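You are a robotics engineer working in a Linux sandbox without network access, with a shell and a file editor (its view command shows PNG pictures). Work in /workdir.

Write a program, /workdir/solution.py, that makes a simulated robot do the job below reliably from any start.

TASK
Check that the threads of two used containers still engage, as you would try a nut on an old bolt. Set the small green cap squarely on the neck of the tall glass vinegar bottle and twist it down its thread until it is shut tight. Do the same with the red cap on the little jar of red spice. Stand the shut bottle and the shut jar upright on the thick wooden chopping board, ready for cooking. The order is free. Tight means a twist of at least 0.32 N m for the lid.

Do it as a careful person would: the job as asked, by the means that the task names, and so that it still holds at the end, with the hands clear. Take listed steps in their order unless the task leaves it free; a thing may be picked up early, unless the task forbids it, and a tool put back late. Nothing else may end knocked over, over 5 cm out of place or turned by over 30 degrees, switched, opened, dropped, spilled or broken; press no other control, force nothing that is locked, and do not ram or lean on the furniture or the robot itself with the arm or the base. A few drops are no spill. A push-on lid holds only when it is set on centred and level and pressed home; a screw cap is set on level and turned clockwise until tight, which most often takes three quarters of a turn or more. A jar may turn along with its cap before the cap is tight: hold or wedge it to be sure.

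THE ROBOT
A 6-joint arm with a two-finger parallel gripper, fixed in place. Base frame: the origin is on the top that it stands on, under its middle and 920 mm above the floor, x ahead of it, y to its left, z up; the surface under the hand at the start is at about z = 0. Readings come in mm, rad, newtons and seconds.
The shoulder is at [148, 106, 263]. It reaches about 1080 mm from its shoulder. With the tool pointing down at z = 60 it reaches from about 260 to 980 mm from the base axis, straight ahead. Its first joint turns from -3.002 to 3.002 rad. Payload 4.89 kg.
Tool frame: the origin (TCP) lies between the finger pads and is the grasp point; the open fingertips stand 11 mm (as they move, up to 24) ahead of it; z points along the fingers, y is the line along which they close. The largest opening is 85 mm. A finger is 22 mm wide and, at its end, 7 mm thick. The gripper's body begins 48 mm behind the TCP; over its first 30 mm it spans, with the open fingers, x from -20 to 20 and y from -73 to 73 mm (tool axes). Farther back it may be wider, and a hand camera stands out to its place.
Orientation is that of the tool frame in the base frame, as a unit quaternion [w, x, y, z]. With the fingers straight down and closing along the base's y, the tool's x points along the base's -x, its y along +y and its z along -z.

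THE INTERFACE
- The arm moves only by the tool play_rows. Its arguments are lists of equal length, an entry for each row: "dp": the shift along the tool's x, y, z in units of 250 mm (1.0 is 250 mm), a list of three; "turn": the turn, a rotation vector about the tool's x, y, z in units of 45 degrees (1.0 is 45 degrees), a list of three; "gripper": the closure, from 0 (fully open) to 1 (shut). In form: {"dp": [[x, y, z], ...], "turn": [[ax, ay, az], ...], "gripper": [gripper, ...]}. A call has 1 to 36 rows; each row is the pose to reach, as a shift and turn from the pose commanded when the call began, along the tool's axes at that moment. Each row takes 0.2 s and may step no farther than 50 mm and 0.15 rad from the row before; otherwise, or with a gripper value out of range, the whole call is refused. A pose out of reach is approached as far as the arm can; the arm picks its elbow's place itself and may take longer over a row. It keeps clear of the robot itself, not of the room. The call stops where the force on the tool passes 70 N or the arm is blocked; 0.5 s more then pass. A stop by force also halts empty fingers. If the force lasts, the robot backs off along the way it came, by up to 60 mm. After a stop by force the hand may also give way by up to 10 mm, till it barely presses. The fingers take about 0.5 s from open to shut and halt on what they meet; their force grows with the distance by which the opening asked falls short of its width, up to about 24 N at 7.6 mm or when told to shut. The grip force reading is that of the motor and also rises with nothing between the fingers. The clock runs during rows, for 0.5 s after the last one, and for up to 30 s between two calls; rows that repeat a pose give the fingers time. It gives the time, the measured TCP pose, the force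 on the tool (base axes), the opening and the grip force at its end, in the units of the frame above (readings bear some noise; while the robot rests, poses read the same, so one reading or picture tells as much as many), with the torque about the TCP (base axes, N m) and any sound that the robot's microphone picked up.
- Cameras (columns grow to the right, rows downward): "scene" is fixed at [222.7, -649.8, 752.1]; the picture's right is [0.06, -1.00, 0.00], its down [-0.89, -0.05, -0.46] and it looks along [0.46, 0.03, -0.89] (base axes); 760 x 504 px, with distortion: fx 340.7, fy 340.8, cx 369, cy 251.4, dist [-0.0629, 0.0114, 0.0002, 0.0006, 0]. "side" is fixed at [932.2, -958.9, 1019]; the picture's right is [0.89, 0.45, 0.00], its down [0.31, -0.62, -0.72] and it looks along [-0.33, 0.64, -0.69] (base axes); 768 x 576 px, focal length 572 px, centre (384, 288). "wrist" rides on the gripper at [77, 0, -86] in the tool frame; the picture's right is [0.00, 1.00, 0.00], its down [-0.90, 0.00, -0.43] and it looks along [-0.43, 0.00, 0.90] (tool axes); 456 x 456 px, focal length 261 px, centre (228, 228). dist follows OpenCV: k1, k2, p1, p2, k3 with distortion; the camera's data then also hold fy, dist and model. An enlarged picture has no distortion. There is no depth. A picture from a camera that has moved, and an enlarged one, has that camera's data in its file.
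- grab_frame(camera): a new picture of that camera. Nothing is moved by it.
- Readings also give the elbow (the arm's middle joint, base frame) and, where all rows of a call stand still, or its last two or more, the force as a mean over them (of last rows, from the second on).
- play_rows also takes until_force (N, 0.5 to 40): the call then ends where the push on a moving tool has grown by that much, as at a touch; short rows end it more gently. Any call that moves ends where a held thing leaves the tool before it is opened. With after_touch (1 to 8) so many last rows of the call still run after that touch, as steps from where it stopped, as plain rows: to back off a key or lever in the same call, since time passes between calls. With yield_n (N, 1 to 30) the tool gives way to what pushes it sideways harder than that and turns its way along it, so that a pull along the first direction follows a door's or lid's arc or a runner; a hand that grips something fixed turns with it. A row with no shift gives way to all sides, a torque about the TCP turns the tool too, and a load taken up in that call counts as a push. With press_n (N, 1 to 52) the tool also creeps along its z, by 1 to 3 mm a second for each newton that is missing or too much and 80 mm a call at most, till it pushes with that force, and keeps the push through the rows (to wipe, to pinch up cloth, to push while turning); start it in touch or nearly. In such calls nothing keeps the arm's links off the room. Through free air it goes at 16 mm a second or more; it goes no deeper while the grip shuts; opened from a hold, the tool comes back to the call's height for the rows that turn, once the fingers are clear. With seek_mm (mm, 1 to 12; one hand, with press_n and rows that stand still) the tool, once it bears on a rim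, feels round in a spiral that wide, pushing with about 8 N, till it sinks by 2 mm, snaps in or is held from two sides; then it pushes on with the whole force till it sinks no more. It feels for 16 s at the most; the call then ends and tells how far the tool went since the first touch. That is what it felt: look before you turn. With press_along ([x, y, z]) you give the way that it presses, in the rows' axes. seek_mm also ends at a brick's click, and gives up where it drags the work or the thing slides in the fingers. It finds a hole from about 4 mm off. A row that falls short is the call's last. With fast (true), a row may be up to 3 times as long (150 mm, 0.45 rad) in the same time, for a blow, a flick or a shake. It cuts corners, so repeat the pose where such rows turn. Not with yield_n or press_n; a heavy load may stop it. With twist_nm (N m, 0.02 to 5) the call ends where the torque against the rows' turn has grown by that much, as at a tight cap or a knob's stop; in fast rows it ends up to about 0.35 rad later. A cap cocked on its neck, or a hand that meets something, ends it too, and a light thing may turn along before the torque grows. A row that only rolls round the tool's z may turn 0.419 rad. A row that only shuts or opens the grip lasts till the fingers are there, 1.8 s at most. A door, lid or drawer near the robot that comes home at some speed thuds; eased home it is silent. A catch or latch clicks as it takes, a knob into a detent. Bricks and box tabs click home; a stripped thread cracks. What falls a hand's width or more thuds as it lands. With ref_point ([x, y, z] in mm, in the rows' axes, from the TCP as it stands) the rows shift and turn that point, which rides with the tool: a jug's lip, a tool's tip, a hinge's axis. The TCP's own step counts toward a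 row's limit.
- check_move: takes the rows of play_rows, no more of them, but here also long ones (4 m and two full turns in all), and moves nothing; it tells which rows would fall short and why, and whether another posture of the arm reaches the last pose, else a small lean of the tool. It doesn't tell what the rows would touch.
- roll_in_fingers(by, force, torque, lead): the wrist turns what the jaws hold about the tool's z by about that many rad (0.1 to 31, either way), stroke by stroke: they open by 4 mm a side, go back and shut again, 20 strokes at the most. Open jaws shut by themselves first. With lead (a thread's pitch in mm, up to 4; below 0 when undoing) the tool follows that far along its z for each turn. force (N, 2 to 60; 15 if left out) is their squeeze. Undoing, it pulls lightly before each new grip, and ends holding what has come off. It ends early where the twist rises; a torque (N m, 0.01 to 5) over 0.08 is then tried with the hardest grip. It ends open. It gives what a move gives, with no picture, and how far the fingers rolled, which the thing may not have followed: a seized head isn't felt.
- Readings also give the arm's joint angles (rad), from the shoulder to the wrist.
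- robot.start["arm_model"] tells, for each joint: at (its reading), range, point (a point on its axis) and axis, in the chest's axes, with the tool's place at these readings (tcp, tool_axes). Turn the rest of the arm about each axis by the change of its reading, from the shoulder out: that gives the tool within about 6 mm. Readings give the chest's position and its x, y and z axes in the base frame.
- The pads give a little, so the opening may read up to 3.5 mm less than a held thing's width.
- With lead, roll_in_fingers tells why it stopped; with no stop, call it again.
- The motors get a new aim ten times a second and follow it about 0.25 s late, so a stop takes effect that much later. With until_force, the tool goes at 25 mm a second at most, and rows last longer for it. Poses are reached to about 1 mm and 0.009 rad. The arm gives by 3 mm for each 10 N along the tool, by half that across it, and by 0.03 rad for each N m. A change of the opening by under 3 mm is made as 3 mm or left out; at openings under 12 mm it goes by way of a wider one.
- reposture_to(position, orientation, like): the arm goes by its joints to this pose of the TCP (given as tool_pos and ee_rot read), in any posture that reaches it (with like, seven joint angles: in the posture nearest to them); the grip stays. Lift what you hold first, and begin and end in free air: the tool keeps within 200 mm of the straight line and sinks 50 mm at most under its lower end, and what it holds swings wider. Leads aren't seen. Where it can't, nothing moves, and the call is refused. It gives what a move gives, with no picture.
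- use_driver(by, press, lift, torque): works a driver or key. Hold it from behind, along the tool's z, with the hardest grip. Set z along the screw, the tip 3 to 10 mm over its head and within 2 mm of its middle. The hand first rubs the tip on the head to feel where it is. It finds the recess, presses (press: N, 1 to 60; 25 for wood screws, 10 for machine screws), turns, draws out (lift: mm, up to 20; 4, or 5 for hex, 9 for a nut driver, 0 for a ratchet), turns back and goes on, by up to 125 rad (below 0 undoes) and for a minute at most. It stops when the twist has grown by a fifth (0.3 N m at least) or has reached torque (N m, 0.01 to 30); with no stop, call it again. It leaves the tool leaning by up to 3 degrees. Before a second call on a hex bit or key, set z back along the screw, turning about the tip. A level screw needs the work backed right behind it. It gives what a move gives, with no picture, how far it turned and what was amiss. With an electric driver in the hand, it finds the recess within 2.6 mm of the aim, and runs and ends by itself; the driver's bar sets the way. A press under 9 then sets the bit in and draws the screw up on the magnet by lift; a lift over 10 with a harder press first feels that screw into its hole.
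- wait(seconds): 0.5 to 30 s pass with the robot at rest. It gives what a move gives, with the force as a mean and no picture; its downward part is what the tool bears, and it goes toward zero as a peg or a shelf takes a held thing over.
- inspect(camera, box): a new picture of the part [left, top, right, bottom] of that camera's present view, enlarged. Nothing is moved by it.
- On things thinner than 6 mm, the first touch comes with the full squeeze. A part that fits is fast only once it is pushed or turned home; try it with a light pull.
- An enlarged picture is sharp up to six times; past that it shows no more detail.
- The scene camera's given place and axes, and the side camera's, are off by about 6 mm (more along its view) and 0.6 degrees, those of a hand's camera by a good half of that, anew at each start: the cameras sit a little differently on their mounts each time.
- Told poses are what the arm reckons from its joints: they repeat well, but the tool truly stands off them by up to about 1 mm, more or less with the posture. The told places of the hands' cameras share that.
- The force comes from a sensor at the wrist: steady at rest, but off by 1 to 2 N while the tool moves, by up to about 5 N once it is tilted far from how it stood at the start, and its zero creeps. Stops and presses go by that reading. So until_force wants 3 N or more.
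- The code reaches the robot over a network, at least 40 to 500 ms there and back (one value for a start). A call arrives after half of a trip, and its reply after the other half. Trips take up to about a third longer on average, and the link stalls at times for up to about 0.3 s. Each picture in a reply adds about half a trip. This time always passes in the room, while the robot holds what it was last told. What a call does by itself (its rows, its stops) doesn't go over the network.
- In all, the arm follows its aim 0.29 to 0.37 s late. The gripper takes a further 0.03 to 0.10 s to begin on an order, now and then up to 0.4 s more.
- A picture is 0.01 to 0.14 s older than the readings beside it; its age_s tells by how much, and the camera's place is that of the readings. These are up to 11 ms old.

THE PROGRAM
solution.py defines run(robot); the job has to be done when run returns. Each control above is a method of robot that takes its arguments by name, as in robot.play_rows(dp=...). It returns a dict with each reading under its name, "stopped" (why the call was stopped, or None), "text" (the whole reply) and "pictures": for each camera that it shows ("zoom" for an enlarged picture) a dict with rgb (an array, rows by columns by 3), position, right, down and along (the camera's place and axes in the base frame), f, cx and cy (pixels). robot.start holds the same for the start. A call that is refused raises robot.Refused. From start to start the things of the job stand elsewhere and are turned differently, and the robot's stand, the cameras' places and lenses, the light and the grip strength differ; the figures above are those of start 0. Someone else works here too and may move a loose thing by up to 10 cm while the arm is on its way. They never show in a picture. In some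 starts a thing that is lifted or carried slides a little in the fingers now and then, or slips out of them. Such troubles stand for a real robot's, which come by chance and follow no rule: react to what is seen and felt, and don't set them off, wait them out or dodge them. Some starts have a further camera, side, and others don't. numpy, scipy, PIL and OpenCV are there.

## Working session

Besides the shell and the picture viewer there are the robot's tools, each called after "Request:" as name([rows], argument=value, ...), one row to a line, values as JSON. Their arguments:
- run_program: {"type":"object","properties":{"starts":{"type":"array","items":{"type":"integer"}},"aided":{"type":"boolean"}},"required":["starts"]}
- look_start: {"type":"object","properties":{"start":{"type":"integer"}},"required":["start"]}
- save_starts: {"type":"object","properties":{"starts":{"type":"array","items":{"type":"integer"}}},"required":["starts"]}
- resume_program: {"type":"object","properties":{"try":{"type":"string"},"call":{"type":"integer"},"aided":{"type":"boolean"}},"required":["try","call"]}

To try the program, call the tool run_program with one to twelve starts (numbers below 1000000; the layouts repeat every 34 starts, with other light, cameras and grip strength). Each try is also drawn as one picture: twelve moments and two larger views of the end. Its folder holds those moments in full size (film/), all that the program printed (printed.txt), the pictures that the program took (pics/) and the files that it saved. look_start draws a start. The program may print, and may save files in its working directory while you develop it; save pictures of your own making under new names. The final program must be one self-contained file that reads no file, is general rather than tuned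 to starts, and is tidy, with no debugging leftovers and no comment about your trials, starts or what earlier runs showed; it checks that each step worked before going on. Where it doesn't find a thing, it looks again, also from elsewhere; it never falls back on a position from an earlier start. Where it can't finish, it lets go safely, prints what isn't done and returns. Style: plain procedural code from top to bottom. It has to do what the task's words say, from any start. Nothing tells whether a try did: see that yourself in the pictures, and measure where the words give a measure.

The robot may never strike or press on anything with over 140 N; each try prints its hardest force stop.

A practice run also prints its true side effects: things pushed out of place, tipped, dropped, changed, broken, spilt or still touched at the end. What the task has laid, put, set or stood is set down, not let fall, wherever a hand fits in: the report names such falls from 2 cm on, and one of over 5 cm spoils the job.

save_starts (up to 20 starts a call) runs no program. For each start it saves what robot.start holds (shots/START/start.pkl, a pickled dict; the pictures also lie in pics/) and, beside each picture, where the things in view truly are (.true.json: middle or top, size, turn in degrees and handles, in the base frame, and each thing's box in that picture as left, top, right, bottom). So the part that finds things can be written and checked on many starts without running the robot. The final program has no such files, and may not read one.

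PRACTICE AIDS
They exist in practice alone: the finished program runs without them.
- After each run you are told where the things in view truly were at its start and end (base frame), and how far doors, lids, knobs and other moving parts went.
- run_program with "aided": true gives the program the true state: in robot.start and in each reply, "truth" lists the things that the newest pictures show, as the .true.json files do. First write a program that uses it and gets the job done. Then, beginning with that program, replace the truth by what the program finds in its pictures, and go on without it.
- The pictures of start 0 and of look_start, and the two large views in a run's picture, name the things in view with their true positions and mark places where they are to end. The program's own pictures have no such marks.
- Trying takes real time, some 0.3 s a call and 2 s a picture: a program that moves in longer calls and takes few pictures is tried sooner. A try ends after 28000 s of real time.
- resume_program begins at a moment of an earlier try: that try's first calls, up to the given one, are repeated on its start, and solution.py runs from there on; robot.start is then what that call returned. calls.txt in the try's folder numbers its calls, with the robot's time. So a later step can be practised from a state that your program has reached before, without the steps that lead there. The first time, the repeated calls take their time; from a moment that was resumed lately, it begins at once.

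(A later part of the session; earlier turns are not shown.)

```bash
cd /workdir && sed -n 420,800p main.py
```

```text
    d = xy - by_board(0, -BOARD_DEPTH / 2)
    return np.maximum(np.abs(d @ heading(room.board.angle)) - BOARD_LENGTH / 2,
                      np.abs(d @ heading(room.board.angle + np.pi / 2)) - BOARD_DEPTH / 2)


def study_board():
    """Measure the board's front edge from straight above it, and note what lies on the board."""
    travel(at(by_board(0, -95), 400), room.board.angle - np.pi / 2)
    picture = take_picture()
    along, out = np.meshgrid(np.arange(-190.0, 191, 5), np.arange(-40.0, 40, 0.5), indexing="ij")
    light = np.log(cv2.GaussianBlur(picture["rgb"][..., 1].astype(np.float32), (0, 0), 0.8) + 15)
    strip = sample(picture, light, np.dstack([by_board(along, out), np.full_like(along, BOARD_TOP)]))
    edge = out[0, 4:-4][(strip[:, :-8] - strip[:, 8:]).argmax(1)]
    on_line = np.abs(edge - np.median(edge)) < 15
    for tolerance in (6, 3, 2):
        if on_line.mean() < 0.4:
            raise Setback("the front edge of the board does not show")
        slope, offset = np.polyfit(along[on_line, 0], edge[on_line], 1)
        on_line = np.abs(edge - offset - slope * along[:, 0]) < tolerance
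    room.board.front, room.board.angle = by_board(0, offset), room.board.angle + np.arctan(slope)

    plan, seen = mosaic([picture], BOARD_TOP + 20)
    plan = cv2.GaussianBlur(plan, (0, 0), 2.5)
    paleness = (plan[..., 1] + plan[..., 2] / 2) / (plan[..., 0] + 1)
    top = seen & (board_distance(np.dstack([GRID_X, GRID_Y])) < -15)
    foreign = cv2.morphologyEx((top & (paleness > np.median(paleness[top]) + 0.17)).astype(np.uint8),
                               cv2.MORPH_OPEN, np.ones((7, 7)))
    room.clutter = [(np.array([x, y]), 15.0, BOARD_TOP + 60)
                    for x, y, taken in zip(*(a[::4, ::4].ravel() for a in (GRID_X, GRID_Y, foreign))) if taken]


def map_table(pictures):
    """How far each cell of the plan is from the edge of the bare table, which is darker than all else."""
    plan, seen = mosaic(pictures, 0.0)
    light = cv2.medianBlur(plan[..., 1].astype(np.uint8), 7)
    along = np.arange(-100.0, 200, 5)
    table, board = (np.median(light[cell_of(by_board(along, out))]) for out in (90, -50))
    bare = (seen & (light < 0.62 * table + 0.38 * board) & (GRID_X > 250)).astype(np.uint8)
    bare = cv2.morphologyEx(bare, cv2.MORPH_CLOSE, np.ones((21, 21)))
    room.bare = cv2.distanceTransform(bare, cv2.DIST_L2, 5) * CELL


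def survey():
    """Look the whole table over, each time from slightly different places."""
    if not arm.held:
        set_gap(FULL_GAP)
    shift = [(0, 0, 0), (-25, 50, -20), (10, -50, -40)][arm.surveys % 3]
    arm.surveys += 1
    pictures = []
    for place, yaw, pitch in SURVEY:
        go(np.add(place, shift), yaw, pitch, hold=1)
        pictures.append(take_picture())
    if room.board is None:
        find_board(pictures)
    map_table(pictures)

    reds = [np.clip((redness(picture["rgb"]) - 0.2) / 0.2, 0, 1) for picture in pictures]
    tints = [greenness(picture["rgb"]) for picture in pictures]
    greens = [np.clip((tint - 0.04) / 0.12, 0, 1) for tint in tints]
    thin_greens = [np.clip(cv2.morphologyEx(tint, cv2.MORPH_TOPHAT, np.ones((9, 9))) / 0.12, 0, 1) for tint in tints]
    for vessel, cap_masks, masks in ((room.bottle, greens, thin_greens), (room.jar, reds, reds)):
        if vessel.capped:
            masks = cap_masks
        elif vessel.cap is not arm.held:
            guess_place(vessel.cap, pictures, cap_masks)
            for picture, mask in zip(pictures, masks) if vessel.cap.xy is not None else []:
                blot_out(picture, mask, vessel.cap, 8, 0, CAP_HEIGHT)
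        guess_place(vessel, pictures, masks)
        for picture, mask in zip(pictures, reds) if vessel is room.bottle and vessel.xy is not None else []:
            blot_out(picture, mask, vessel, 4, 30, 130)


def is_far(thing):
    return np.linalg.norm(thing.xy) > UPRIGHT_REACH


def leaning_pose(thing, back, swing=0.0):
    """The pose of a leaning hand this far short of its grip on a far thing."""
    yaw = np.arctan2(thing.xy[1], thing.xy[0] - 60) + swing
    lean, z, short = thing.far_grip
    return at(thing.xy, thing.foot + z) - orient(yaw, lean)[:, 2] * (back + short), yaw, lean


def locate(thing, yaw=None):
    """Make sure of a thing's place from a safe height. If it is not there, look round that place
    from both sides, and then at the other places that the survey offered."""
    while thing.xy is not None:
        for reach, turn in ((30, 0.0), (125, 0.0), (125, np.pi)):
            if is_far(thing):
                back = (TRAVEL_Z - thing.foot - thing.grip_z) / np.cos(thing.far_grip[0])
                travel(*leaning_pose(thing, back + 40 + 20 * turn))
            else:
                side = middle_yaw(thing.xy) + 1.5 if yaw is None else yaw
                travel(at(thing.xy, TRAVEL_Z + thing.foot), opposite_yaw(thing.xy, side) if turn else side)
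            xy = sight(thing, reach)
            if xy is not None:
                thing.xy = xy
                return
        thing.xy, thing.foot = thing.guesses.pop(0) if thing.guesses else (None, 0.0)
    raise Setback(f"the {thing.name} is not in sight")


def opposite_yaw(xy, yaw):
    middle = middle_yaw(xy)
    return float(np.clip(yaw - np.pi * np.sign(yaw - middle), middle - ROLL, middle + ROLL))


def confirm_place(thing, yaw=None):
    thought = thing.xy
    locate(thing, yaw)
    if np.linalg.norm(thing.xy - thought) > 20:
        raise Hitch(f"the {thing.name} has been moved")


def approach(thing, yaw):
    """Come over a thing at a safe height, unless the hand is over it already."""
    if np.linalg.norm(arm.p[:2] - thing.xy) > 15 or arm.pitch > 0.1:
        confirm_place(thing, yaw)


def hover_over(thing, z, yaw):
    """Bring the hand to this height and yaw over a thing, and see where exactly the thing is."""
    approach(thing, yaw)
    if abs(yaw - arm.yaw) > 0.05:
        move(at(arm.p, max(z, arm.p[2])))
        roll(yaw)
    go(at(thing.xy, z), hold=1)
    xy = sight(thing, 16)
    if xy is None:
        confirm_place(thing, yaw)
        travel(at(thing.xy, z), yaw)
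        xy = sight(thing, 10, least_share=0.45)
    if xy is None:
        raise Setback(f"the {thing.name} does not show from close by")
    return xy


def centre_on(thing, z, yaw):
    """Like hover_over, but to a fraction of a millimetre. The mean of two views from opposite
    sides is free of the error in the camera's mounting, and their difference shows that error."""
    other_yaw = opposite_yaw(thing.xy, yaw)
    approach(thing, other_yaw)
    look_z = z if turning_room(thing, at(thing.xy, z)) > 10 else TRAVEL_Z - 40
    (first, first_axes), (second, second_axes) = [(hover_over(thing, look_z, side), measured()[1][:2, :2])
                                                  for side in (other_yaw, yaw)]
    error = np.linalg.solve(first_axes - second_axes, first - second)
    if np.linalg.norm(error) > 10:
        raise Setback(f"the two views of the {thing.name} disagree")
    thing.xy = first - first_axes @ error
    arm.camera_place[:2] -= error
    if look_z > z and np.linalg.norm(hover_over(thing, z, yaw) - thing.xy) > 6:
        raise Hitch(f"the {thing.name} has been moved")


def examine(cap):
    """See from straight above whether a fallen cap lies on its edge, and which way its axis points."""
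    cap.axis = None
    locate(cap)
    if is_far(cap):
        return
    go(at(cap.xy - (orient(arm.yaw) @ arm.camera_place)[:2], arm.p[2]), hold=1)
    patch = patch_of(cap, 15)
    if patch is None:
        raise Setback(f"the {cap.name} does not show from above")
    cap.xy, sides, direction = patch
    cap.axis = direction + np.pi / 2 * sides.argmin() if sides.min() < 0.8 * sides.max() else None


def shows_hollow(cap):
    """Whether a cap lies on its back: then its far half shows the inner wall, darker than the rim."""
    cap.xy = hover_over(cap, cap.foot + CAP_HEIGHT + 48, best_yaw(cap)[0])
    picture = take_picture(at(cap.xy, cap.foot + CAP_HEIGHT), 35)
    xy, _ = fit_outline(picture, cap.tint(picture["rgb"]), cap.outline, cap.foot, cap.xy, 5)
    radii, angles = np.meshgrid(cap.radius - np.arange(0, 9, 0.25), np.arctan2(*(xy - picture["position"][:2])[::-1]) + np.arange(-0.6, 0.61, 0.05))
    far_half = np.dstack([xy[0] + radii * np.cos(angles), xy[1] + radii * np.sin(angles), np.full_like(radii, cap.foot + CAP_HEIGHT)])
    light = np.median(sample(picture, picture["rgb"].max(2), far_half), axis=0)
    return np.median(light[16:]) < 0.75 * light[:12].max()


# ---------------------------------------------------------------- keeping clear

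def clearance(places, yaw, pitch=0.0, gap=FULL_GAP, skip=(), load=None, lift=0.0):
    """For each place of the TCP, the level distance from the hand, the wrist and a carried thing
    to the nearest thing in their way. The hand is taken as a set of balls (x, y, z, radius)."""
    places = np.atleast_2d(places)
    finger = gap / 2 + 5
    balls = np.array([(0, side * y, z, r) for side in (-1, 1) for y, z, r in ((finger, 12, 13), (finger + 12, -22, 20), (52, -62, 26))]
                     + [(0, 0, -100, 46), (82, -18, -90, 32), (82, 18, -90, 32), (-45, 0, -100, 25), (0, 0, -242, 55)])
    offsets = balls[:, :3] @ orient(yaw, pitch).T
    ahead = middle_yaw(places.mean(0))
    wrist = [offsets[-1] - at(100 * heading(ahead) + right * heading(ahead + np.pi / 2), 0) for right in (0, 127)]
    centres = places[:, None] + np.vstack([offsets, wrist])
    radii = np.r_[balls[:, 3], 60, 60]
    lows = centres[..., 2] - radii
    if load:
        centres = np.hstack([centres, places[:, None]])
        radii, lows = np.r_[radii, load.radius], np.c_[lows, np.full(len(places), lift)]
    gaps = np.where(lows < BOARD_TOP, board_distance(centres[..., :2]) - radii, np.inf).min(1)
    standing = [(t.xy, t.radius, t.foot + t.height) for t in others(load) if all(t is not s for s in skip)]
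    for xy, radius, top in standing + room.clutter:
        distances = np.linalg.norm(centres[..., :2] - xy, axis=2) - radii - radius
        gaps = np.minimum(gaps, np.where(lows < top + 5, distances, np.inf).min(1))
    return gaps


def turning_room(thing, place):
    return min(clearance(place, yaw, skip=[thing])[0] for yaw in np.arange(0, 2 * np.pi, 0.3))


def best_yaw(thing):
    """The yaw that leaves the most room round the hand as it grips a thing, and that room."""
    yaws = middle_yaw(thing.xy) + np.r_[np.arange(0.3, 2.8, 0.1), np.arange(-0.3, -2.8, -0.1)]
    if thing.axis is not None:
        yaws = thing.axis + np.pi * np.arange(-2, 3)
        yaws = yaws[np.abs(yaws - middle_yaw(thing.xy)) < ROLL]
    place = at(thing.xy, thing.foot + thing.grip_z)
    rooms = np.array([min(clearance(place, yaw, gap=thing.width + 22, skip=[thing])[0], 60) for yaw in yaws])
    return yaws[rooms.argmax()], rooms.max()


def route(thing, goal, z, yaw, pitch):
    """How far to lift a thing that is gripped at height z, and the corners of a short, clear way
    over the table to the goal, or None. It is lifted over a cap only if there is no way round."""
    def narrowest(points):
        line = np.vstack([np.linspace(a, b, int(np.linalg.norm(b - a) / 8) + 2) for a, b in zip(points, points[1:])])
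        return clearance(np.c_[line, np.full(len(line), z + lift)], yaw, pitch, thing.width, load=thing, lift=lift).min()

    corners = square_of((thing.xy + goal) / 2, 300, 30)
    corners = corners[(room.bare[cell_of(corners)] > thing.radius)
                      & (np.linalg.norm(corners, axis=1) < max(UPRIGHT_REACH, np.linalg.norm(thing.xy)))]
    corners = sorted(corners, key=lambda c: np.linalg.norm(c - thing.xy) + np.linalg.norm(c - goal))
    for lift in (HOVER, HOVER + CAP_HEIGHT):
        needed = min(20, narrowest([thing.xy, thing.xy]) - 1, narrowest([goal, goal]) - 1)
        for way in [[goal]] + [[corner, goal] for corner in corners]:
            if narrowest([thing.xy] + way) >= needed:
                return lift, way
    return None


def grip_pose(thing):
    """The pose in which a thing is gripped, and the room that the hand has there."""
    if is_far(thing):
        place, yaw, pitch = leaning_pose(thing, 0)
        return (place, yaw, pitch), clearance([place, leaning_pose(thing, 115)[0]], yaw, pitch, skip=[thing]).min()
    yaw, free = best_yaw(thing)
    return (at(thing.xy, thing.foot + thing.grip_z), yaw, 0.0), free


def elbow_room(thing):
    """The room to spare for the work on a thing. The hand has to turn all round the jar."""
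    if thing is room.jar and wants_twist(thing) and not is_far(thing):
        return turning_room(thing, at(thing.xy, thing.foot + thing.grip_z)) - 15
    return grip_pose(thing)[1] + 5


def free_spots(thing, nearest):
    """Spots on the bare table where a thing is easy to work on, best first."""
    spots = square_of((650, -50), 260, 20)
    reach, edge = np.linalg.norm(spots, axis=1), room.bare[cell_of(spots)]
    apart = np.min([np.linalg.norm(spots - t.xy, axis=1) for t in others(thing)] + [board_distance(spots) + 30], axis=0)
    cost = np.linalg.norm(spots - thing.xy, axis=1) - 4 * np.minimum(edge, 90) - 4 * np.minimum(apart, 170)
    good = (edge > thing.radius + 12) & (apart > 75) & (reach > nearest) & (reach < UPRIGHT_REACH - 30)
    return spots[good][np.argsort(cost[good])]


def spot_for(thing):
    """A free spot to which a thing can be carried and where it crowds nothing, or None."""
    (place, yaw, pitch), stands_at = grip_pose(thing)[0], thing.xy
    spots = free_spots(thing, 600 if pitch else 450)
    thing.xy = None
    needs = [(t, min(10, elbow_room(t) - 1)) for t in others(thing) if t.foot == 0] + [(thing, 10)]
    for spot in spots[np.linalg.norm(spots - stands_at, axis=1) > 50][:120]:
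        thing.xy = spot
        roomy = (clearance(at(spot, place[2]), yaw, pitch, thing.width + 22, skip=[thing])[0] > 5
                 and all(elbow_room(t) > need for t, need in needs))
        thing.xy = stands_at
        if roomy and route(thing, spot, place[2], yaw, pitch):
            return spot
    thing.xy = stands_at
    return None


def lane(vessel):
    """Where along the board's front edge a vessel is best lifted onto it."""
    along = np.arange(-160.0, 161, 10)
    spots = by_board(along, -55)
    taken = [(t.xy, t.radius + 110 * (t is room.bottle), 0) for t in others(vessel)] + room.clutter
    free = np.full(len(along), 45.0)
    for out in (-55, 0, 40):
        for xy, radius, _ in taken:
            free = np.minimum(free, np.linalg.norm(by_board(along, out) - xy, axis=1) - radius - vessel.radius)
    preferred = 50 if vessel is room.jar else -70
    score = np.where(spots[:, 0] > 265, free - 0.1 * np.abs(along - preferred), -np.inf)
    if free[score.argmax()] < 10:
        raise Setback("there is no free place on the board")
    return along[score.argmax()]


# ---------------------------------------------------------------- handling

def close_on(thing):
    set_gap(thing.width + 12)
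    arm.idle_force = np.array(arm.reply["ft_force"])
    set_gap(0)
    gap = arm.reply["finger_gap"]
    if not (CAP_HEIGHT if thing.fallen else thing.width) - 7 < gap < thing.width + 4:
        set_gap(thing.width + 22)
        raise Setback(f"the fingers closed to {gap:.0f} mm, not on the {thing.name}")
    arm.held = thing


def take(thing, yaw):
    """Grip a thing from above."""
    top = thing.foot + thing.height
    if thing.height > CAP_HEIGHT:
        set_gap(FULL_GAP)
        thing.xy = hover_over(thing, top + 40, yaw)
        go(at(thing.xy, top + 14))
    else:
        set_gap(thing.width + 24)
        centre_on(thing, top + 48, yaw)
        go_exactly(at(thing.xy, top + 28))
    if not move(at(arm.p, thing.foot + thing.grip_z), step=5, until_force=6):
        raise Setback(f"the fingers met something beside the {thing.name}")
    close_on(thing)


def take_leaning(thing):
    """Grip a far thing with the hand leaning outward. A low view tells the bearing but not the
    range, so the thing is sighted from the left and from the right."""
    set_gap(FULL_GAP)
    confirm_place(thing)
    across, offsets = [], []
    for swing in (-0.3, 0.3):
        go(*leaning_pose(thing, 115, swing), hold=1)
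        xy = sight(thing, 24)
        if xy is None:
            confirm_place(thing)
            raise Setback(f"the {thing.name} does not show from close by")
        across.append(measured()[1][:2, 1])
        offsets.append(across[-1] @ xy)
    thing.xy = np.linalg.solve(across, offsets)
    go(*leaning_pose(thing, 70), hold=1)
    if sight(thing, 24) is None:
        confirm_place(thing)
        raise Setback(f"the {thing.name} does not show from close by")
    go(*leaning_pose(thing, 0), step=15)
    close_on(thing)


def held_xy():
    return (arm.p + orient(arm.yaw, arm.pitch)[:, 2] * arm.held.far_grip[2])[:2] if arm.pitch > 0.1 else arm.p[:2]


def touch_down(depth, step=2):
    """Lower what is held until it stands, at most this far."""
    if not feel([0, 0, -depth], step=step):
        raise Setback(f"the {arm.held.name} found nothing to stand on")
    arm.held.xy = held_xy()


def release():
    thing, arm.held = arm.held, None
    set_gap(thing.width + 10)
    set_gap(FULL_GAP if thing.height > CAP_HEIGHT else thing.width + 22)


def hangs_free():
    """Whether the hand bears the weight of what it holds."""
    return arm.reply["ft_force"][2] - arm.idle_force[2] < 2.5 - arm.held.weight


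def carry(goal):
    """Carry what is held low over the table and stand it at the goal, still in the fingers.
    It goes in short legs, and higher if it slides down in the fingers and scrapes."""
    thing = arm.held
    thing.xy = held_xy()
    table_z = arm.p[2]
    lift, way = route(thing, goal, table_z, arm.yaw, arm.pitch) or (0, None)
    if way is None:
        raise Setback(f"there is no clear way for the {thing.name}")
```

```bash
cd /workdir && sed -n 800,1200p main.py
```

```text
        raise Setback(f"there is no clear way for the {thing.name}")
    go(arm.p + [0, 0, lift], step=5, hold=2)
    for corner in way:
        for stop in np.linspace(held_xy(), corner, int(np.linalg.norm(corner - held_xy()) / 50) + 2)[1:]:
            go(arm.p + at(stop - held_xy(), 0), step=17, hold=2)
            if not hangs_free():
                go(arm.p + [0, 0, 10], step=5, hold=2)
                if arm.p[2] > table_z + lift + 15:
                    raise Setback(f"the {thing.name} keeps sliding in the fingers")
    touch_down(arm.p[2] - table_z + 10)


def fetch(thing):
    """Move a thing to a free spot. Returns False if it cannot be taken or carried as things stand."""
    (_, yaw, pitch), free = grip_pose(thing)
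    spot = spot_for(thing) if free > -5 else None
    if spot is None:
        return False
    take_leaning(thing) if pitch else take(thing, yaw)
    carry(spot)
    release()
    return True


def make_room(vessel):
    """See that a vessel and its cap are within reach of the upright hand and not crowded."""
    needed = [vessel] if vessel.capped else [vessel, vessel.cap]
    for thing in needed + [room.bottle]:
        if thing.xy is None:
            raise Setback(f"the {thing.name} is not in sight")
    if vessel is room.jar:
        locate(room.bottle)
    for _ in range(4):
        awkward = [thing for thing in needed if is_far(thing) or elbow_room(thing) < 0]
        if not awkward:
            return
        for thing in others(awkward[0]):
            if thing.foot == 0:
                locate(thing)
        neighbours = sorted(others(awkward[0]), key=lambda t: np.linalg.norm(t.xy - awkward[0].xy) - t.height / 2)
        if not any(fetch(thing) for thing in awkward[:1] + neighbours if thing.foot == 0):
            break
    raise Setback(f"there is no room to work on the {vessel.name}")


def pinch_pose(xy, z, yaw, pitch):
    return at(xy, z) - orient(yaw, pitch) @ PINCH, yaw, pitch


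def turning_spot(cap):
    """A free spot and a yaw at which the hand has room there to lie over both ways, or None."""
    for swing in (0.0, 0.4, -0.4, 0.8, -0.8):
        for spot in free_spots(cap, 480 + 110 * min(swing, 0)):
            yaw = middle_yaw(spot) + swing
            beyond = spot + np.outer(np.arange(0, 160, 20), heading(yaw))
            if (np.linalg.norm(spot) < 700 and room.bare[cell_of(beyond)].min() > 25
                    and all(clearance(*pinch_pose(spot, 9, yaw, pitch), gap=cap.width + 22, skip=[cap])[0] > 20
                            for pitch in (0.0, -0.5, *PINCH_PITCHES))):
                return spot, yaw
    return None


def turn_over(cap, spot, yaw):
    """Take a cap to a spot and turn it over there: by two quarters from its back, by one from its edge."""
    take(cap, best_yaw(cap)[0])
    cap.foot = 0.0
    travel(at(spot, cap.grip_z + 25), yaw)
    touch_down(35)
    release()
    for _ in range(2 if cap.axis is None else 1):
        z = CAP_HEIGHT / 2 if cap.axis is None else cap.radius
        go(arm.p + [0, 0, 20])
        go(*pinch_pose(spot, z + 20, yaw, PINCH_PITCHES[0]), hold=1)
        go(*pinch_pose(spot, z, yaw, PINCH_PITCHES[0]), step=5, hold=1)
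        close_on(cap)
        go(arm.p + [0, 0, 25])
        go(*pinch_pose(spot, cap.radius + 10, yaw, PINCH_PITCHES[1]), hold=1)
        touch_down(cap.radius + 10)
        cap.xy, cap.axis = spot, yaw if cap.axis is None else None
        release()
    go(arm.p + [0, 0, 40])
    go(arm.p + [0, 0, 60], pitch=0.0)


def set_upright(cap):
    """Bring a fallen cap to lie with its opening down again."""
    for _ in range(5):
        examine(cap)
        if cap.axis is None and not shows_hollow(cap):
            cap.fallen = False
            return
        place = turning_spot(cap)
        if place:
            turn_over(cap, *place)
        elif room.bottle.foot > 0 or not fetch(room.bottle):
            break
    raise Setback(f"the {cap.name} does not come upright")


# ---------------------------------------------------------------- the steps of the job

def thread_height(vessel):
    """The height of the TCP when the cap in the fingers sits at the start of the thread."""
    return vessel.foot + vessel.height + THREAD_DROP - CAP_HEIGHT + vessel.cap.grip_z


def run_down(vessel):
    """Press the held cap on and turn it until the glass turns along. If it has not sunk along the
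    thread, it is turned back and lifted off again."""
    move(hold=3, press_n=vessel.screw_push)
    begin_z, begin_yaw = measured()[0][2], arm.yaw
    move(yaw=begin_yaw - 5.2, turn=0.15, press_n=vessel.screw_push)
    vessel.capped = begin_z - measured()[0][2] > THREAD_DROP / 2
    if not vessel.capped:
        move(yaw=begin_yaw, turn=0.15, press_n=vessel.screw_push)
    adopt_measured()
    if vessel.capped:
        vessel.xy, vessel.cap.xy = arm.p[:2], None
        release()
    go(arm.p + [0, 0, 40], step=10)


def find_neck(vessel, thread_z):
    """Lower the held cap onto the neck. If it stops high, as on the rim, try a little to each side.
    A cap that stops high because it hangs low in the fingers takes the glass along when lifted."""
    stops, upward = [], []
    for radius, count in ((0.0, 1), (1.0, 7), (2.0, 9)):
        for offset in radius * heading(4 * np.pi * np.arange(count) / count).T:
            go_exactly(at(vessel.xy + offset, stops[-1] + 6 if stops else thread_z + 24))
            upward.append(arm.robot.wait(seconds=1.0)["ft_force"][2])
            caught = np.median(upward[:-1] or upward) - upward[-1] > 0.7 * vessel.weight
            if not feel([0, 0, -48]):
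                raise Setback(f"the {arm.held.name} met no neck")
            stops.append(arm.p[2])
            if caught or stops[-1] < max(thread_z + 5, stops[0] - 5):
                return


def put_cap_on(vessel):
    """Set the cap on the neck and run it down the thread."""
    cap = vessel.cap
    take(cap, best_yaw(cap)[0])
    go(arm.p + [0, 0, 20], step=10)
    thread_z = thread_height(vessel)
    for _ in range(3):
        try:
            centre_on(vessel, vessel.foot + vessel.look_z, middle_yaw(vessel.xy) + ROLL)
        except Hitch:
            if is_far(vessel) or elbow_room(vessel) < 0:
                raise
            continue
        find_neck(vessel, thread_z)
        if arm.p[2] < thread_z - vessel.slack:   # the cap has slid up, and the fingertips would meet the glass
            set_gap(cap.width + 5)
            go(at(arm.p, thread_z))
            set_gap(0)
        run_down(vessel)
        if vessel.capped:
            return
    raise Setback(f"the {cap.name} does not go onto the neck")


def stray_of(vessel, yaw):
    """Lift the open hand off a vessel and see how far from the hand's axis it stands."""
    vessel.xy = axis = measured()[0][:2]
    go(at(axis, vessel.foot + vessel.height + 40), pitch=0.0, step=12)
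    vessel.xy = hover_over(vessel, arm.p[2], yaw)
    return np.linalg.norm(vessel.xy - axis)


def wedge(jar):
    """Stand the jar against the front of the board, anew if it has shifted in the fingers on the way."""
    along = lane(jar)
    for _ in range(3):
        take(jar, room.board.angle)
        carry(by_board(along, jar.radius + 18))
        go(arm.p + [0, 0, 2.5])
        if not feel(at(by_board(0, -34) - room.board.front, 0), force=3):
            raise Setback("the jar did not meet the board")
        touch_down(7)
        release()
        felt_at = jar.xy
        if stray_of(jar, room.board.angle - 0.27) < 3.5:
            jar.xy = felt_at
            room.board.front = by_board(0, board_distance(jar.xy) - jar.radius)
            return
    raise Setback("the jar does not stay against the board")


def twist_with_palm(vessel, inward):
    """Press the palm on the cap, push the vessel inward and turn. Returns whether the twist was
    high again and again; a single high reading may be a corner of the glass catching."""
    cant, palm_z = PALM_CANT * at([inward[1], -inward[0]], 0), vessel.foot + vessel.height - PALM
    move(at(vessel.xy + PALM * PALM_CANT * inward, palm_z + 12), step=20, hold=2, cant=cant)
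    idle_force, last_yaw = np.array(arm.reply["ft_force"]), arm.yaw - 3.0
    idle_twist = np.mean([arm.robot.wait(seconds=0.5)["moment"][2] for _ in range(4)])
    if move(arm.p - [0, 0, 18], step=2, until_force=5, cant=cant) or arm.p[2] > palm_z + THREAD_DROP + 3:
        raise Setback(f"the cap of the {vessel.name} is not at the height of a screwed-on cap")

    twists, stops = [], 0
    for _ in range(70):
        force = np.array(arm.reply["ft_force"]) - idle_force
        bearing = force[2] > PALM_PUSH - 6
        sideways = inward * (WEDGE_PUSH + force[:2] @ inward) * bearing / 6 if vessel.wedged else force[:2] / 10
        shift = at(np.clip(sideways, -1, 1), -np.clip((PALM_PUSH - force[2]) / 3.2, -3, 6))
        if not move(arm.p + shift, arm.yaw - 0.08 * bearing, 0.0, turn=0.04, step=3, cant=cant):
            stops += 1
        elif bearing:
            twists.append(arm.reply["moment"][2] - idle_twist)
        high = np.flatnonzero(np.array(twists) > TIGHT)
        if len(high) >= 3 and high[-1] - high[0] >= (8 if vessel.wedged else 2):
            return True
        if stops > 4 or arm.yaw < last_yaw:
            break
    return False


def wants_twist(vessel):
    return not vessel.tight and vessel.twists < TWISTS


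def tighten(vessel):
    """Give the last twist. What is read at the wrist counts only if the vessel has stayed under the palm."""
    if vessel.wedged:
        wedge(vessel)
    else:
        set_gap(FULL_GAP)
        vessel.xy = hover_over(vessel, vessel.foot + vessel.height + 40, middle_yaw(vessel.xy) + 1.5)
    high_twist = twist_with_palm(vessel, -heading(room.board.angle + np.pi / 2) * vessel.wedged)
    vessel.twists += 1
    vessel.tight = stray_of(vessel, arm.yaw) < 13 and high_twist
    if wants_twist(vessel):
        raise Hitch(f"the cap of the {vessel.name} is not tight yet")


def stand_on_board(vessel):
    along = lane(vessel)
    take(vessel, room.board.angle - np.pi / 2)
    carry(by_board(along, vessel.radius + 12))
    table_z = arm.p[2]
    go(arm.p + [0, 0, BOARD_TOP + HOVER], step=14)
    if not move(at(by_board(along, -vessel.radius - 22), arm.p[2]), step=5, until_force=5):
        raise Setback(f"the {vessel.name} met something over the board")
    touch_down(HOVER + 12)
    if arm.p[2] < table_z + BOARD_TOP - 20:
        raise Setback(f"the {vessel.name} is not on the board")
    vessel.foot = BOARD_TOP
    release()


def feel_for_cap(vessel):
    """A cap that was lost over its vessel may have fallen onto the neck. If it sits on the thread
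    it is run down, and if it lies askew it is taken off."""
    cap, top, yaw = vessel.cap, vessel.foot + vessel.height, middle_yaw(vessel.xy) + ROLL
    travel(at(vessel.xy, top + FINGERTIP + 35), yaw)
    set_gap(0)
    if not feel([0, 0, -36]):
        return
    vessel.capped = arm.p[2] - FINGERTIP < top + THREAD_DROP + 3
    go(arm.p + [0, 0, 15])
    set_gap(FULL_GAP)
    if vessel.capped:
        centre_on(vessel, top + 40, yaw)
    go(at(vessel.xy, thread_height(vessel)), step=10, hold=1)
    close_on(cap)
    if vessel.capped:
        run_down(vessel)


def let_go():
    """Free the hand: glass is stood down where it is, a cap is laid on a free spot."""
    thing = arm.held
    if thing and (arm.reply["finger_gap"] < CAP_HEIGHT - 7 or "left the tool" in arm.reply["text"]):
        arm.held, thing.fallen = None, thing.height == CAP_HEIGHT
        set_gap(FULL_GAP)
        for vessel in (room.jar, room.bottle):
            if (vessel.cap is thing and vessel.xy is not None and arm.p[2] > vessel.height
                    and np.linalg.norm(vessel.xy - arm.p[:2]) < 100):
                feel_for_cap(vessel)
    if arm.held and thing.height > CAP_HEIGHT:
        feel([0, 0, -BOARD_TOP - 3 * HOVER])
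        release()
    elif arm.held:
        rise()
        if room.jar.xy is None or room.bottle.xy is None:
            survey()
        thing.xy, thing.foot = next(iter(free_spots(thing, 400)), thing.xy), 0.0
        travel(at(thing.xy, TRAVEL_Z - 60), best_yaw(thing)[0])
        touch_down(TRAVEL_Z - 70, step=5)
        release()
    rise()


def is_done(vessel):
    return not wants_twist(vessel) and vessel.xy is not None and vessel.foot == BOARD_TOP


def finish(vessel):
    if not is_done(vessel):
        if vessel.cap.fallen and not vessel.capped:
            examine(vessel.cap)
        make_room(vessel)
        if not vessel.capped:
            if vessel.cap.fallen:
                set_upright(vessel.cap)
            put_cap_on(vessel)
        if wants_twist(vessel):
            tighten(vessel)
        stand_on_board(vessel)
    locate(vessel)
    if not is_done(vessel):
        raise Setback(f"the {vessel.name} does not stand on the board")


def run(robot):
    arm.robot, arm.reply, arm.held = robot, robot.start, None
    arm.closure, arm.surveys, arm.camera_place = 0.0, 0, np.array(CAMERA_PLACE)
    adopt_measured()
    describe_things()

    lost = True
    for vessel in (room.jar, room.bottle, room.jar):
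        for _ in range(ATTEMPTS):
            try:
                if lost:
                    let_go()
                    survey()
                    study_board()
                    lost = False
                finish(vessel)
                break
            except (Setback, robot.Refused) as trouble:
                print(f"Trying again: {trouble}")
                lost = arm.held is not None or not isinstance(trouble, Hitch)
    try:
        let_go()
    except (Setback, robot.Refused) as trouble:
        print(f"Could not clear the hand: {trouble}")
    for vessel in (room.jar, room.bottle):
        print(f"The {vessel.name} is {'shut tight' if vessel.tight else 'NOT known to be shut tight'}"
              f" and {'stands' if is_done(vessel) else 'does NOT stand'} on the board.")
```

```bash
cd /workdir; cat devtail.py; cat mk mke lg; cat solution.py | tail -60; ls; ls tries 2>/dev/null | tail -30
```

```text
# ======== DEV
import functools, pickle, time
np.set_printoptions(precision=1, suppress=True, linewidth=220)
DEV = SimpleNamespace(T={}, log=open('log.txt','w'), pics=[], t0=time.time())
def L(*a): print('%4d' % (time.time() - DEV.t0), *a, file=DEV.log, flush=True)
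def _upd(r):
    for t in r.get('truth', []):
        n = t['name']
        if n == 'lid': n = 'red cap' if max(t['size']) > 35 else 'green cap'
        DEV.T[n] = t
class _Abort(Exception): pass
DEV.limit = 900
class _Spy:
    def __init__(s, robot): s.r = robot; s.start = robot.start; s.Refused = robot.Refused; s.n = 0; _upd(robot.start)
    def __getattr__(s, k):
        f = getattr(s.r, k)
        def g(**kw):
            r = f(**kw); s.n += 1; _upd(r)
            if k == 'wait': L('   wait', r['ft_force'], r['moment'])
            if r.get('time_s', 0) > DEV.limit: L('DEV ABORT'); raise _Abort()
            if r.get('stopped') and 'as much as was asked' not in r['stopped'] or 'sound' in r.get('text','').lower(): L('   !!', s.n, r['text'][:260].replace('\n',' | '))
            return r
        return g
def _state(v):
    j, l = DEV.T.get(v.name), DEV.T.get(getattr(v, 'cap', v).name)
    if not j or not l: return ''
    s = 'true %s t%d' % (j['centre'], j['tilt'])
    if l is not j: s += ' cap %s t%d turned %d' % (l['centre'], l['tilt'], (getattr(v, 'rel0', 0) - l['yaw'] + j['yaw']) % 360)
    return s
def _wrap(name, after):
    f = globals()[name]
    @functools.wraps(f)
    def g(*a, **k):
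        try: r = f(*a, **k)
        except Setback as e:
            L(arm.robot.n, name, 'SETBACK', type(e).__name__, e); raise
        s = after(r, *a, **k)
        if s is not None: L(arm.robot.n, name, s)
        return r
    globals()[name] = g
def _err(t): return '%s %s%s' % (t.name[:5], t.xy, '' if t.xy is None or t.name not in DEV.T else ' e%s' % (t.xy - DEV.T[t.name]['centre'][:2]))
def _fit(r, picture, tint, outline, foot, xy, reach):
    if r[1] < 0.85: DEV.pics.append((picture, '', outline, foot, xy, reach, r, dict(DEV.T)))
    return 'reach %d share %.2f shift %s' % (reach, r[1], r[0] - xy) if r[1] < 0.85 else None
def _likely(r, pictures, masks, z, kernel):
    if not any(p is pictures for p in DEV.surv): DEV.surv.append(pictures)
DEV.surv = []
_wrap('likely_places', _likely)
_wrap('survey', lambda r: ' | '.join(_err(t) + ' +%d' % len(t.guesses) for t in room.things))
_wrap('study_board', lambda r: '%s %.3f clutter %d true %s' % (room.board.front, room.board.angle, len(room.clutter), DEV.T.get('chopping board', {}).get('centre')))
_wrap('fit_outline', _fit)
_wrap('hover_over', lambda r, t, z, yaw: None)
_wrap('locate', lambda r, t, *a: None)
_wrap('centre_on', lambda r, t, z, yaw: '%s cam %s' % (_err(t), arm.camera_place[:2]))
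_wrap('run_down', lambda r, v: '%s %s' % (v.capped, _state(v)))
_wrap('stray_of', lambda r, v, y: '%.1f %s' % (r, _err(v)))
_wrap('feel_for_cap', lambda r, v: '%s %s' % (v.capped, _state(v)))
_wrap('hangs_free', lambda r: '%s p %s dF %s M %s %s' % (r, measured()[0], arm.reply['ft_force'] - arm.idle_force, arm.reply['moment'], _state(arm.held)[:32]))
_wrap('take_leaning', lambda r, t: _err(t))
_wrap('release', lambda r: ' '.join('%s %s t%d' % (n[:3], t['centre'], t['tilt']) for n, t in DEV.T.items() if n[:3] in ('red', 'gre', 'spi', 'vin') and np.linalg.norm(np.array(t['centre'][:2]) - arm.p[:2]) < 60))
_wrap('close_on', lambda r, t: '%s gap %.1f f %.1f p %s %s' % (t.name, arm.reply['finger_gap'], arm.reply['grip_force'], measured()[0], _state(t)))
_wrap('feel', lambda r, *a, **k: '%s %s F %s' % (r, measured()[0], arm.reply['ft_force']))
_wrap('route', lambda r, *a: r and str(r))
for _n in ('put_cap_on', 'tighten', 'stand_on_board', 'fetch', 'wedge'): _wrap(_n, lambda r, v: _state(v) + ' t=%d' % arm.reply['time_s'])
def _mv(r, *a, **k):
    if 'press_n' in k and 'yaw' not in k:
        v = min((room.jar, room.bottle), key=lambda t: 1e9 if t.xy is None else np.linalg.norm(t.xy - arm.p[:2]))
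        if v.name in DEV.T and v.cap.name in DEV.T: v.rel0 = DEV.T[v.cap.name]['yaw'] - DEV.T[v.name]['yaw']
    if k.get('turn') == 0.04 or 'press_n' in k:
        v = min((room.jar, room.bottle), key=lambda t: 1e9 if t.xy is None else np.linalg.norm(t.xy - arm.p[:2]))
        return '  %s yaw %.2f F %s Mz %.2f %s' % (measured()[0], arm.yaw, arm.reply['ft_force'], arm.reply['moment'][2], _state(v)[-19:])
_wrap('move', _mv)
_run = run
def run(robot):
    try: _run(_Spy(robot))
    except _Abort: print('DEV ABORT')
    finally: pickle.dump((DEV.pics[:40], DEV.surv[-3:], DEV.T), open('data.pkl', 'wb'))
def cheat(robot):
    robot = _Spy(robot)
    arm.robot, arm.reply, arm.held = robot, robot.start, None
    arm.closure, arm.surveys, arm.camera_place = 0.0, 0, np.array(CAMERA_PLACE)
    adopt_measured(); describe_things(); DEV.limit = 1e9
    survey()
_wrap('examine', lambda r, c: '%s axis %s true %s' % (_err(c), c.axis, {k: DEV.T[c.name][k] for k in ('centre', 'tilt', 'yaw')}))
_wrap('patch_of', lambda r, c, reach: '%s true %s' % (r, DEV.T.get(c.name, {}).get('centre')))
_wrap('shows_hollow', lambda r, c: '%s tilt %d' % (r, DEV.T[c.name]['tilt']))
_wrap('turning_spot', lambda r, c: str(r))
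#!/bin/bash
cd /workdir; cat main.py devtail.py > solution.py; python -c "import solution"
#!/bin/bash
cd /workdir; cat main.py devtail.py $1 > solution.py; python -c "import solution"
#!/bin/bash
# lg START [grep pattern] : log of the newest run of that start
d=$(ls -d /workdir/runs/*_start$1 | tail -1); grep -E "${2:-.}" $d/log.txt | sed -E 's/array//g; s/\.0\b//g; s/ +/ /g; s/\[ /[/g' | cut -c1-${3:-200}
def _fit(r, picture, tint, outline, foot, xy, reach):
    if r[1] < 0.85: DEV.pics.append((picture, '', outline, foot, xy, reach, r, dict(DEV.T)))
    return 'reach %d share %.2f shift %s' % (reach, r[1], r[0] - xy) if r[1] < 0.85 else None
def _likely(r, pictures, masks, z, kernel):
    if not any(p is pictures for p in DEV.surv): DEV.surv.append(pictures)
DEV.surv = []
_wrap('likely_places', _likely)
_wrap('survey', lambda r: ' | '.join(_err(t) + ' +%d' % len(t.guesses) for t in room.things))
_wrap('study_board', lambda r: '%s %.3f clutter %d true %s' % (room.board.front, room.board.angle, len(room.clutter), DEV.T.get('chopping board', {}).get('centre')))
_wrap('fit_outline', _fit)
_wrap('hover_over', lambda r, t, z, yaw: None)
_wrap('locate', lambda r, t, *a: None)
_wrap('centre_on', lambda r, t, z, yaw: '%s cam %s' % (_err(t), arm.camera_place[:2]))
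_wrap('run_down', lambda r, v: '%s %s' % (v.capped, _state(v)))
_wrap('stray_of', lambda r, v, y: '%.1f %s' % (r, _err(v)))
_wrap('feel_for_cap', lambda r, v: '%s %s' % (v.capped, _state(v)))
_wrap('hangs_free', lambda r: '%s p %s dF %s M %s %s' % (r, measured()[0], arm.reply['ft_force'] - arm.idle_force, arm.reply['moment'], _state(arm.held)[:32]))
_wrap('take_leaning', lambda r, t: _err(t))
_wrap('release', lambda r: ' '.join('%s %s t%d' % (n[:3], t['centre'], t['tilt']) for n, t in DEV.T.items() if n[:3] in ('red', 'gre', 'spi', 'vin') and np.linalg.norm(np.array(t['centre'][:2]) - arm.p[:2]) < 60))
_wrap('close_on', lambda r, t: '%s gap %.1f f %.1f p %s %s' % (t.name, arm.reply['finger_gap'], arm.reply['grip_force'], measured()[0], _state(t)))
_wrap('feel', lambda r, *a, **k: '%s %s F %s' % (r, measured()[0], arm.reply['ft_force']))
_wrap('route', lambda r, *a: r and str(r))
for _n in ('put_cap_on', 'tighten', 'stand_on_board', 'fetch', 'wedge'): _wrap(_n, lambda r, v: _state(v) + ' t=%d' % arm.reply['time_s'])
def _mv(r, *a, **k):
    if 'press_n' in k and 'yaw' not in k:
        v = min((room.jar, room.bottle), key=lambda t: 1e9 if t.xy is None else np.linalg.norm(t.xy - arm.p[:2]))
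        if v.name in DEV.T and v.cap.name in DEV.T: v.rel0 = DEV.T[v.cap.name]['yaw'] - DEV.T[v.name]['yaw']
    if k.get('turn') == 0.04 or 'press_n' in k:
        v = min((room.jar, room.bottle), key=lambda t: 1e9 if t.xy is None else np.linalg.norm(t.xy - arm.p[:2]))
        return '  %s yaw %.2f F %s Mz %.2f %s' % (measured()[0], arm.yaw, arm.reply['ft_force'], arm.reply['moment'][2], _state(v)[-19:])
_wrap('move', _mv)
_run = run
def run(robot):
    try: _run(_Spy(robot))
    except _Abort: print('DEV ABORT')
    finally: pickle.dump((DEV.pics[:40], DEV.surv[-3:], DEV.T), open('data.pkl', 'wb'))
def cheat(robot):
    robot = _Spy(robot)
    arm.robot, arm.reply, arm.held = robot, robot.start, None
    arm.closure, arm.surveys, arm.camera_place = 0.0, 0, np.array(CAMERA_PLACE)
    adopt_measured(); describe_things(); DEV.limit = 1e9
    survey()
_wrap('examine', lambda r, c: '%s axis %s true %s' % (_err(c), c.axis, {k: DEV.T[c.name][k] for k in ('centre', 'tilt', 'yaw')}))
_wrap('patch_of', lambda r, c, reach: '%s true %s' % (r, DEV.T.get(c.name, {}).get('centre')))
_wrap('shows_hollow', lambda r, c: '%s tilt %d' % (r, DEV.T[c.name]['tilt']))
_wrap('turning_spot', lambda r, c: str(r))

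def show(tag):
    r = arm.reply
    print(tag, r['time_s'], r['tool_pos'], 'gap', r['finger_gap'], 'F', r['ft_force'], 'M', r['moment'], [(n[:3], t['centre'], t['tilt'], t['yaw']) for n, t in DEV.T.items() if n in ('red cap', 'spice jar')], r['stopped'])
def run(robot):
    robot = _Spy(robot)
    arm.robot, arm.reply, arm.held = robot, robot.start, None
    arm.closure, arm.surveys, arm.camera_place = 1.0, 0, np.array(CAMERA_PLACE)
    adopt_measured(); describe_things(); arm.held = room.things[0]
    show('start')
    for i in range(3): arm.reply = robot.wait(seconds=1.0); show('wait')
    move(); show('still')
    move(arm.p + [0, 0, 8]); show('up')
    for i in range(3): arm.reply = robot.wait(seconds=1.0); show('wait')
devtail.py
exp1.py
exp3.py
exp4.py
exp5.py
exp6.py
exp7.py
fits.py
fitset.pkl
last
lastb
lg
lib0.py
lib1.py
log.txt
main.py
main_v1.py
main_v2.py
main_v3.py
mk
mke
mont.py
pics
plan.py
plan2.py
plan3.py
runs
sheet.png
sheet.py
shots
show.py
solution.py
start0
t1.py
t10.py
t11.py
t12.py
t13.py
t14.py
t15.py
t16.py
t17.py
t18.py
t19.py
t2.py
t3.py
t4.py
t5.py
t6.py
t7.py
t8.py
t9.py
tl.py
tl2.py
truth_util.py
v
v.png
v43.png
vis0.py
vis1.py
```

```bash
cd /workdir && cat exp5.py; ls runs | tail -40; sed -n 40,75p runs/039_start115/calls.txt | cut -c1-220
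```

```text
FAULT = SimpleNamespace(done=False, when=None)
_move = move
def move(*a, **k):
    r = _move(*a, **k)
    if not FAULT.done and arm.held and FAULT.when and FAULT.when():
        FAULT.done = True
        L('FAULT drop', arm.held.name, arm.p)
        z = [[0, 0, 0]]
        arm.robot.play_rows(dp=[[0.03, 0.02, 0], [0.06, 0.04, 0]] if FAULT.kick else z * 2, turn=z * 2, gripper=[1 - (arm.held.width + 14) / 85] * 2)
        arm.robot.wait(seconds=1.0)
        arm.reply = arm.robot.play_rows(dp=z, turn=z, gripper=[1]); adopt_measured()
        arm.reply['text'] += ' left the tool'
        raise Setback(f"the {arm.held.name} slipped out of the fingers")
    return r

def near(t, d): return t.xy is not None and np.linalg.norm(arm.p[:2] - t.xy) < d
def shift_after(name, thing, d, cond=lambda *a: True):
    f = globals()[name]; st = []
    def g(*a, **k):
        r = f(*a, **k)
        if not st and cond(*a):
            st.append(1); thing().xy = thing().xy + d; L('FAULT shift', thing().name, d)
        return r
    globals()[name] = g

_run2 = run
def run(robot):
    T = {t['name']: t for t in robot.start['truth']}
    x, y = T['spice jar']['centre'][:2]
    cases = {(573, -82): 'red_travel', (667, 4): 'red_over', (675, 52): 'green_travel', (425, -10): 'green_over', (515, 127): 'bottle_lean',
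             (636, -157): 'jar_high', (824, -2): 'bottle_high', (693, -9): 'jar_board', (617, 103): 'red_over_kick', (844, 12): 'green_over_kick', (678, 54): 'shift1', (635, -75): 'shift2'}
    case = cases[min(cases, key=lambda k: abs(k[0] - x) + abs(k[1] - y))]; L('CASE', case)
    red = lambda: arm.held is room.things[0]; green = lambda: arm.held is room.things[1]
    FAULT.kick = 'kick' in case or 'travel' in case
    FAULT.when = {'red_travel': lambda: red() and arm.p[2] > 330, 'red_over': lambda: red() and near(room.jar, 5) and arm.p[2] < 180,
        'green_travel': lambda: green() and arm.p[2] > 330, 'green_over': lambda: green() and near(room.bottle, 5) and arm.p[2] < 300,
        'bottle_lean': lambda: arm.held is room.bottle and arm.pitch > .1 and arm.p[0] < 950, 'jar_high': lambda: arm.held is room.jar and arm.p[2] > 120,
        'bottle_high': lambda: arm.held is room.bottle and arm.p[2] > 278, 'jar_board': lambda: arm.held is room.jar and arm.p[2] > 120 and board_distance(arm.p[:2]) < 0}.get(case.replace('_kick', ''))
    if case == 'shift1':
        shift_after('study_board', lambda: room.things[0], np.array([70., 60]))
        shift_after('confirm_place', lambda: room.jar, np.array([-60., 60]), lambda t, *a: t is room.jar)
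        shift_after('stand_on_board', lambda: room.things[1], np.array([-80., 50]))
    if case == 'shift2':
        shift_after('confirm_place', lambda: room.things[0], np.array([-60., 60]), lambda t, *a: t is room.things[0])
        shift_after('locate', lambda: room.bottle, np.array([40., -80]), lambda t, *a: t is room.bottle)
        shift_after('put_cap_on', lambda: room.bottle, np.array([-70., 50]), lambda v: v is room.bottle)
    _run2(robot)
030_start39
030_start40
030_start43
030_start45
030_start46
030_start56
031_start43
032_start43
033_start43
034_start43
035_start43
036_start100
036_start101
036_start102
036_start103
036_start104
036_start105
036_start106
036_start107
036_start108
036_start109
036_start110
036_start111
037_start111
038_start111
039_start112
039_start113
039_start114
039_start115
039_start116
039_start117
039_start118
039_start119
039_start120
039_start121
039_start122
039_start123
040_start115
041_start115
042_start115
40 65.7 s play_rows
41 65.9 s inspect
42 68.3 s play_rows
43 68.4 s inspect
44 69.7 s play_rows
45 71.9 s play_rows
46 73.3 s play_rows
47 74.5 s play_rows
48 74.7 s inspect
49 76.2 s play_rows
50 77.4 s play_rows
51 78.6 s play_rows
52 79.8 s play_rows
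53 81.4 s wait
54 83.9 s play_rows
55 85.1 s play_rows
56 86.2 s play_rows
57 87.4 s play_rows
58 88.6 s play_rows
59 90.5 s wait
60 92.4 s play_rows
61 93.9 s play_rows
62 98.7 s play_rows
63 102.4 s play_rows
64 104.5 s play_rows
65 105.7 s play_rows
66 107.2 s play_rows
67 108.2 s play_rows
68 109.3 s play_rows
69 110.3 s play_rows
70 112.5 s play_rows
71 113.6 s play_rows
72 114.8 s play_rows
73 115.0 s inspect
74 116.2 s play_rows
75 119.0 s play_rows
```

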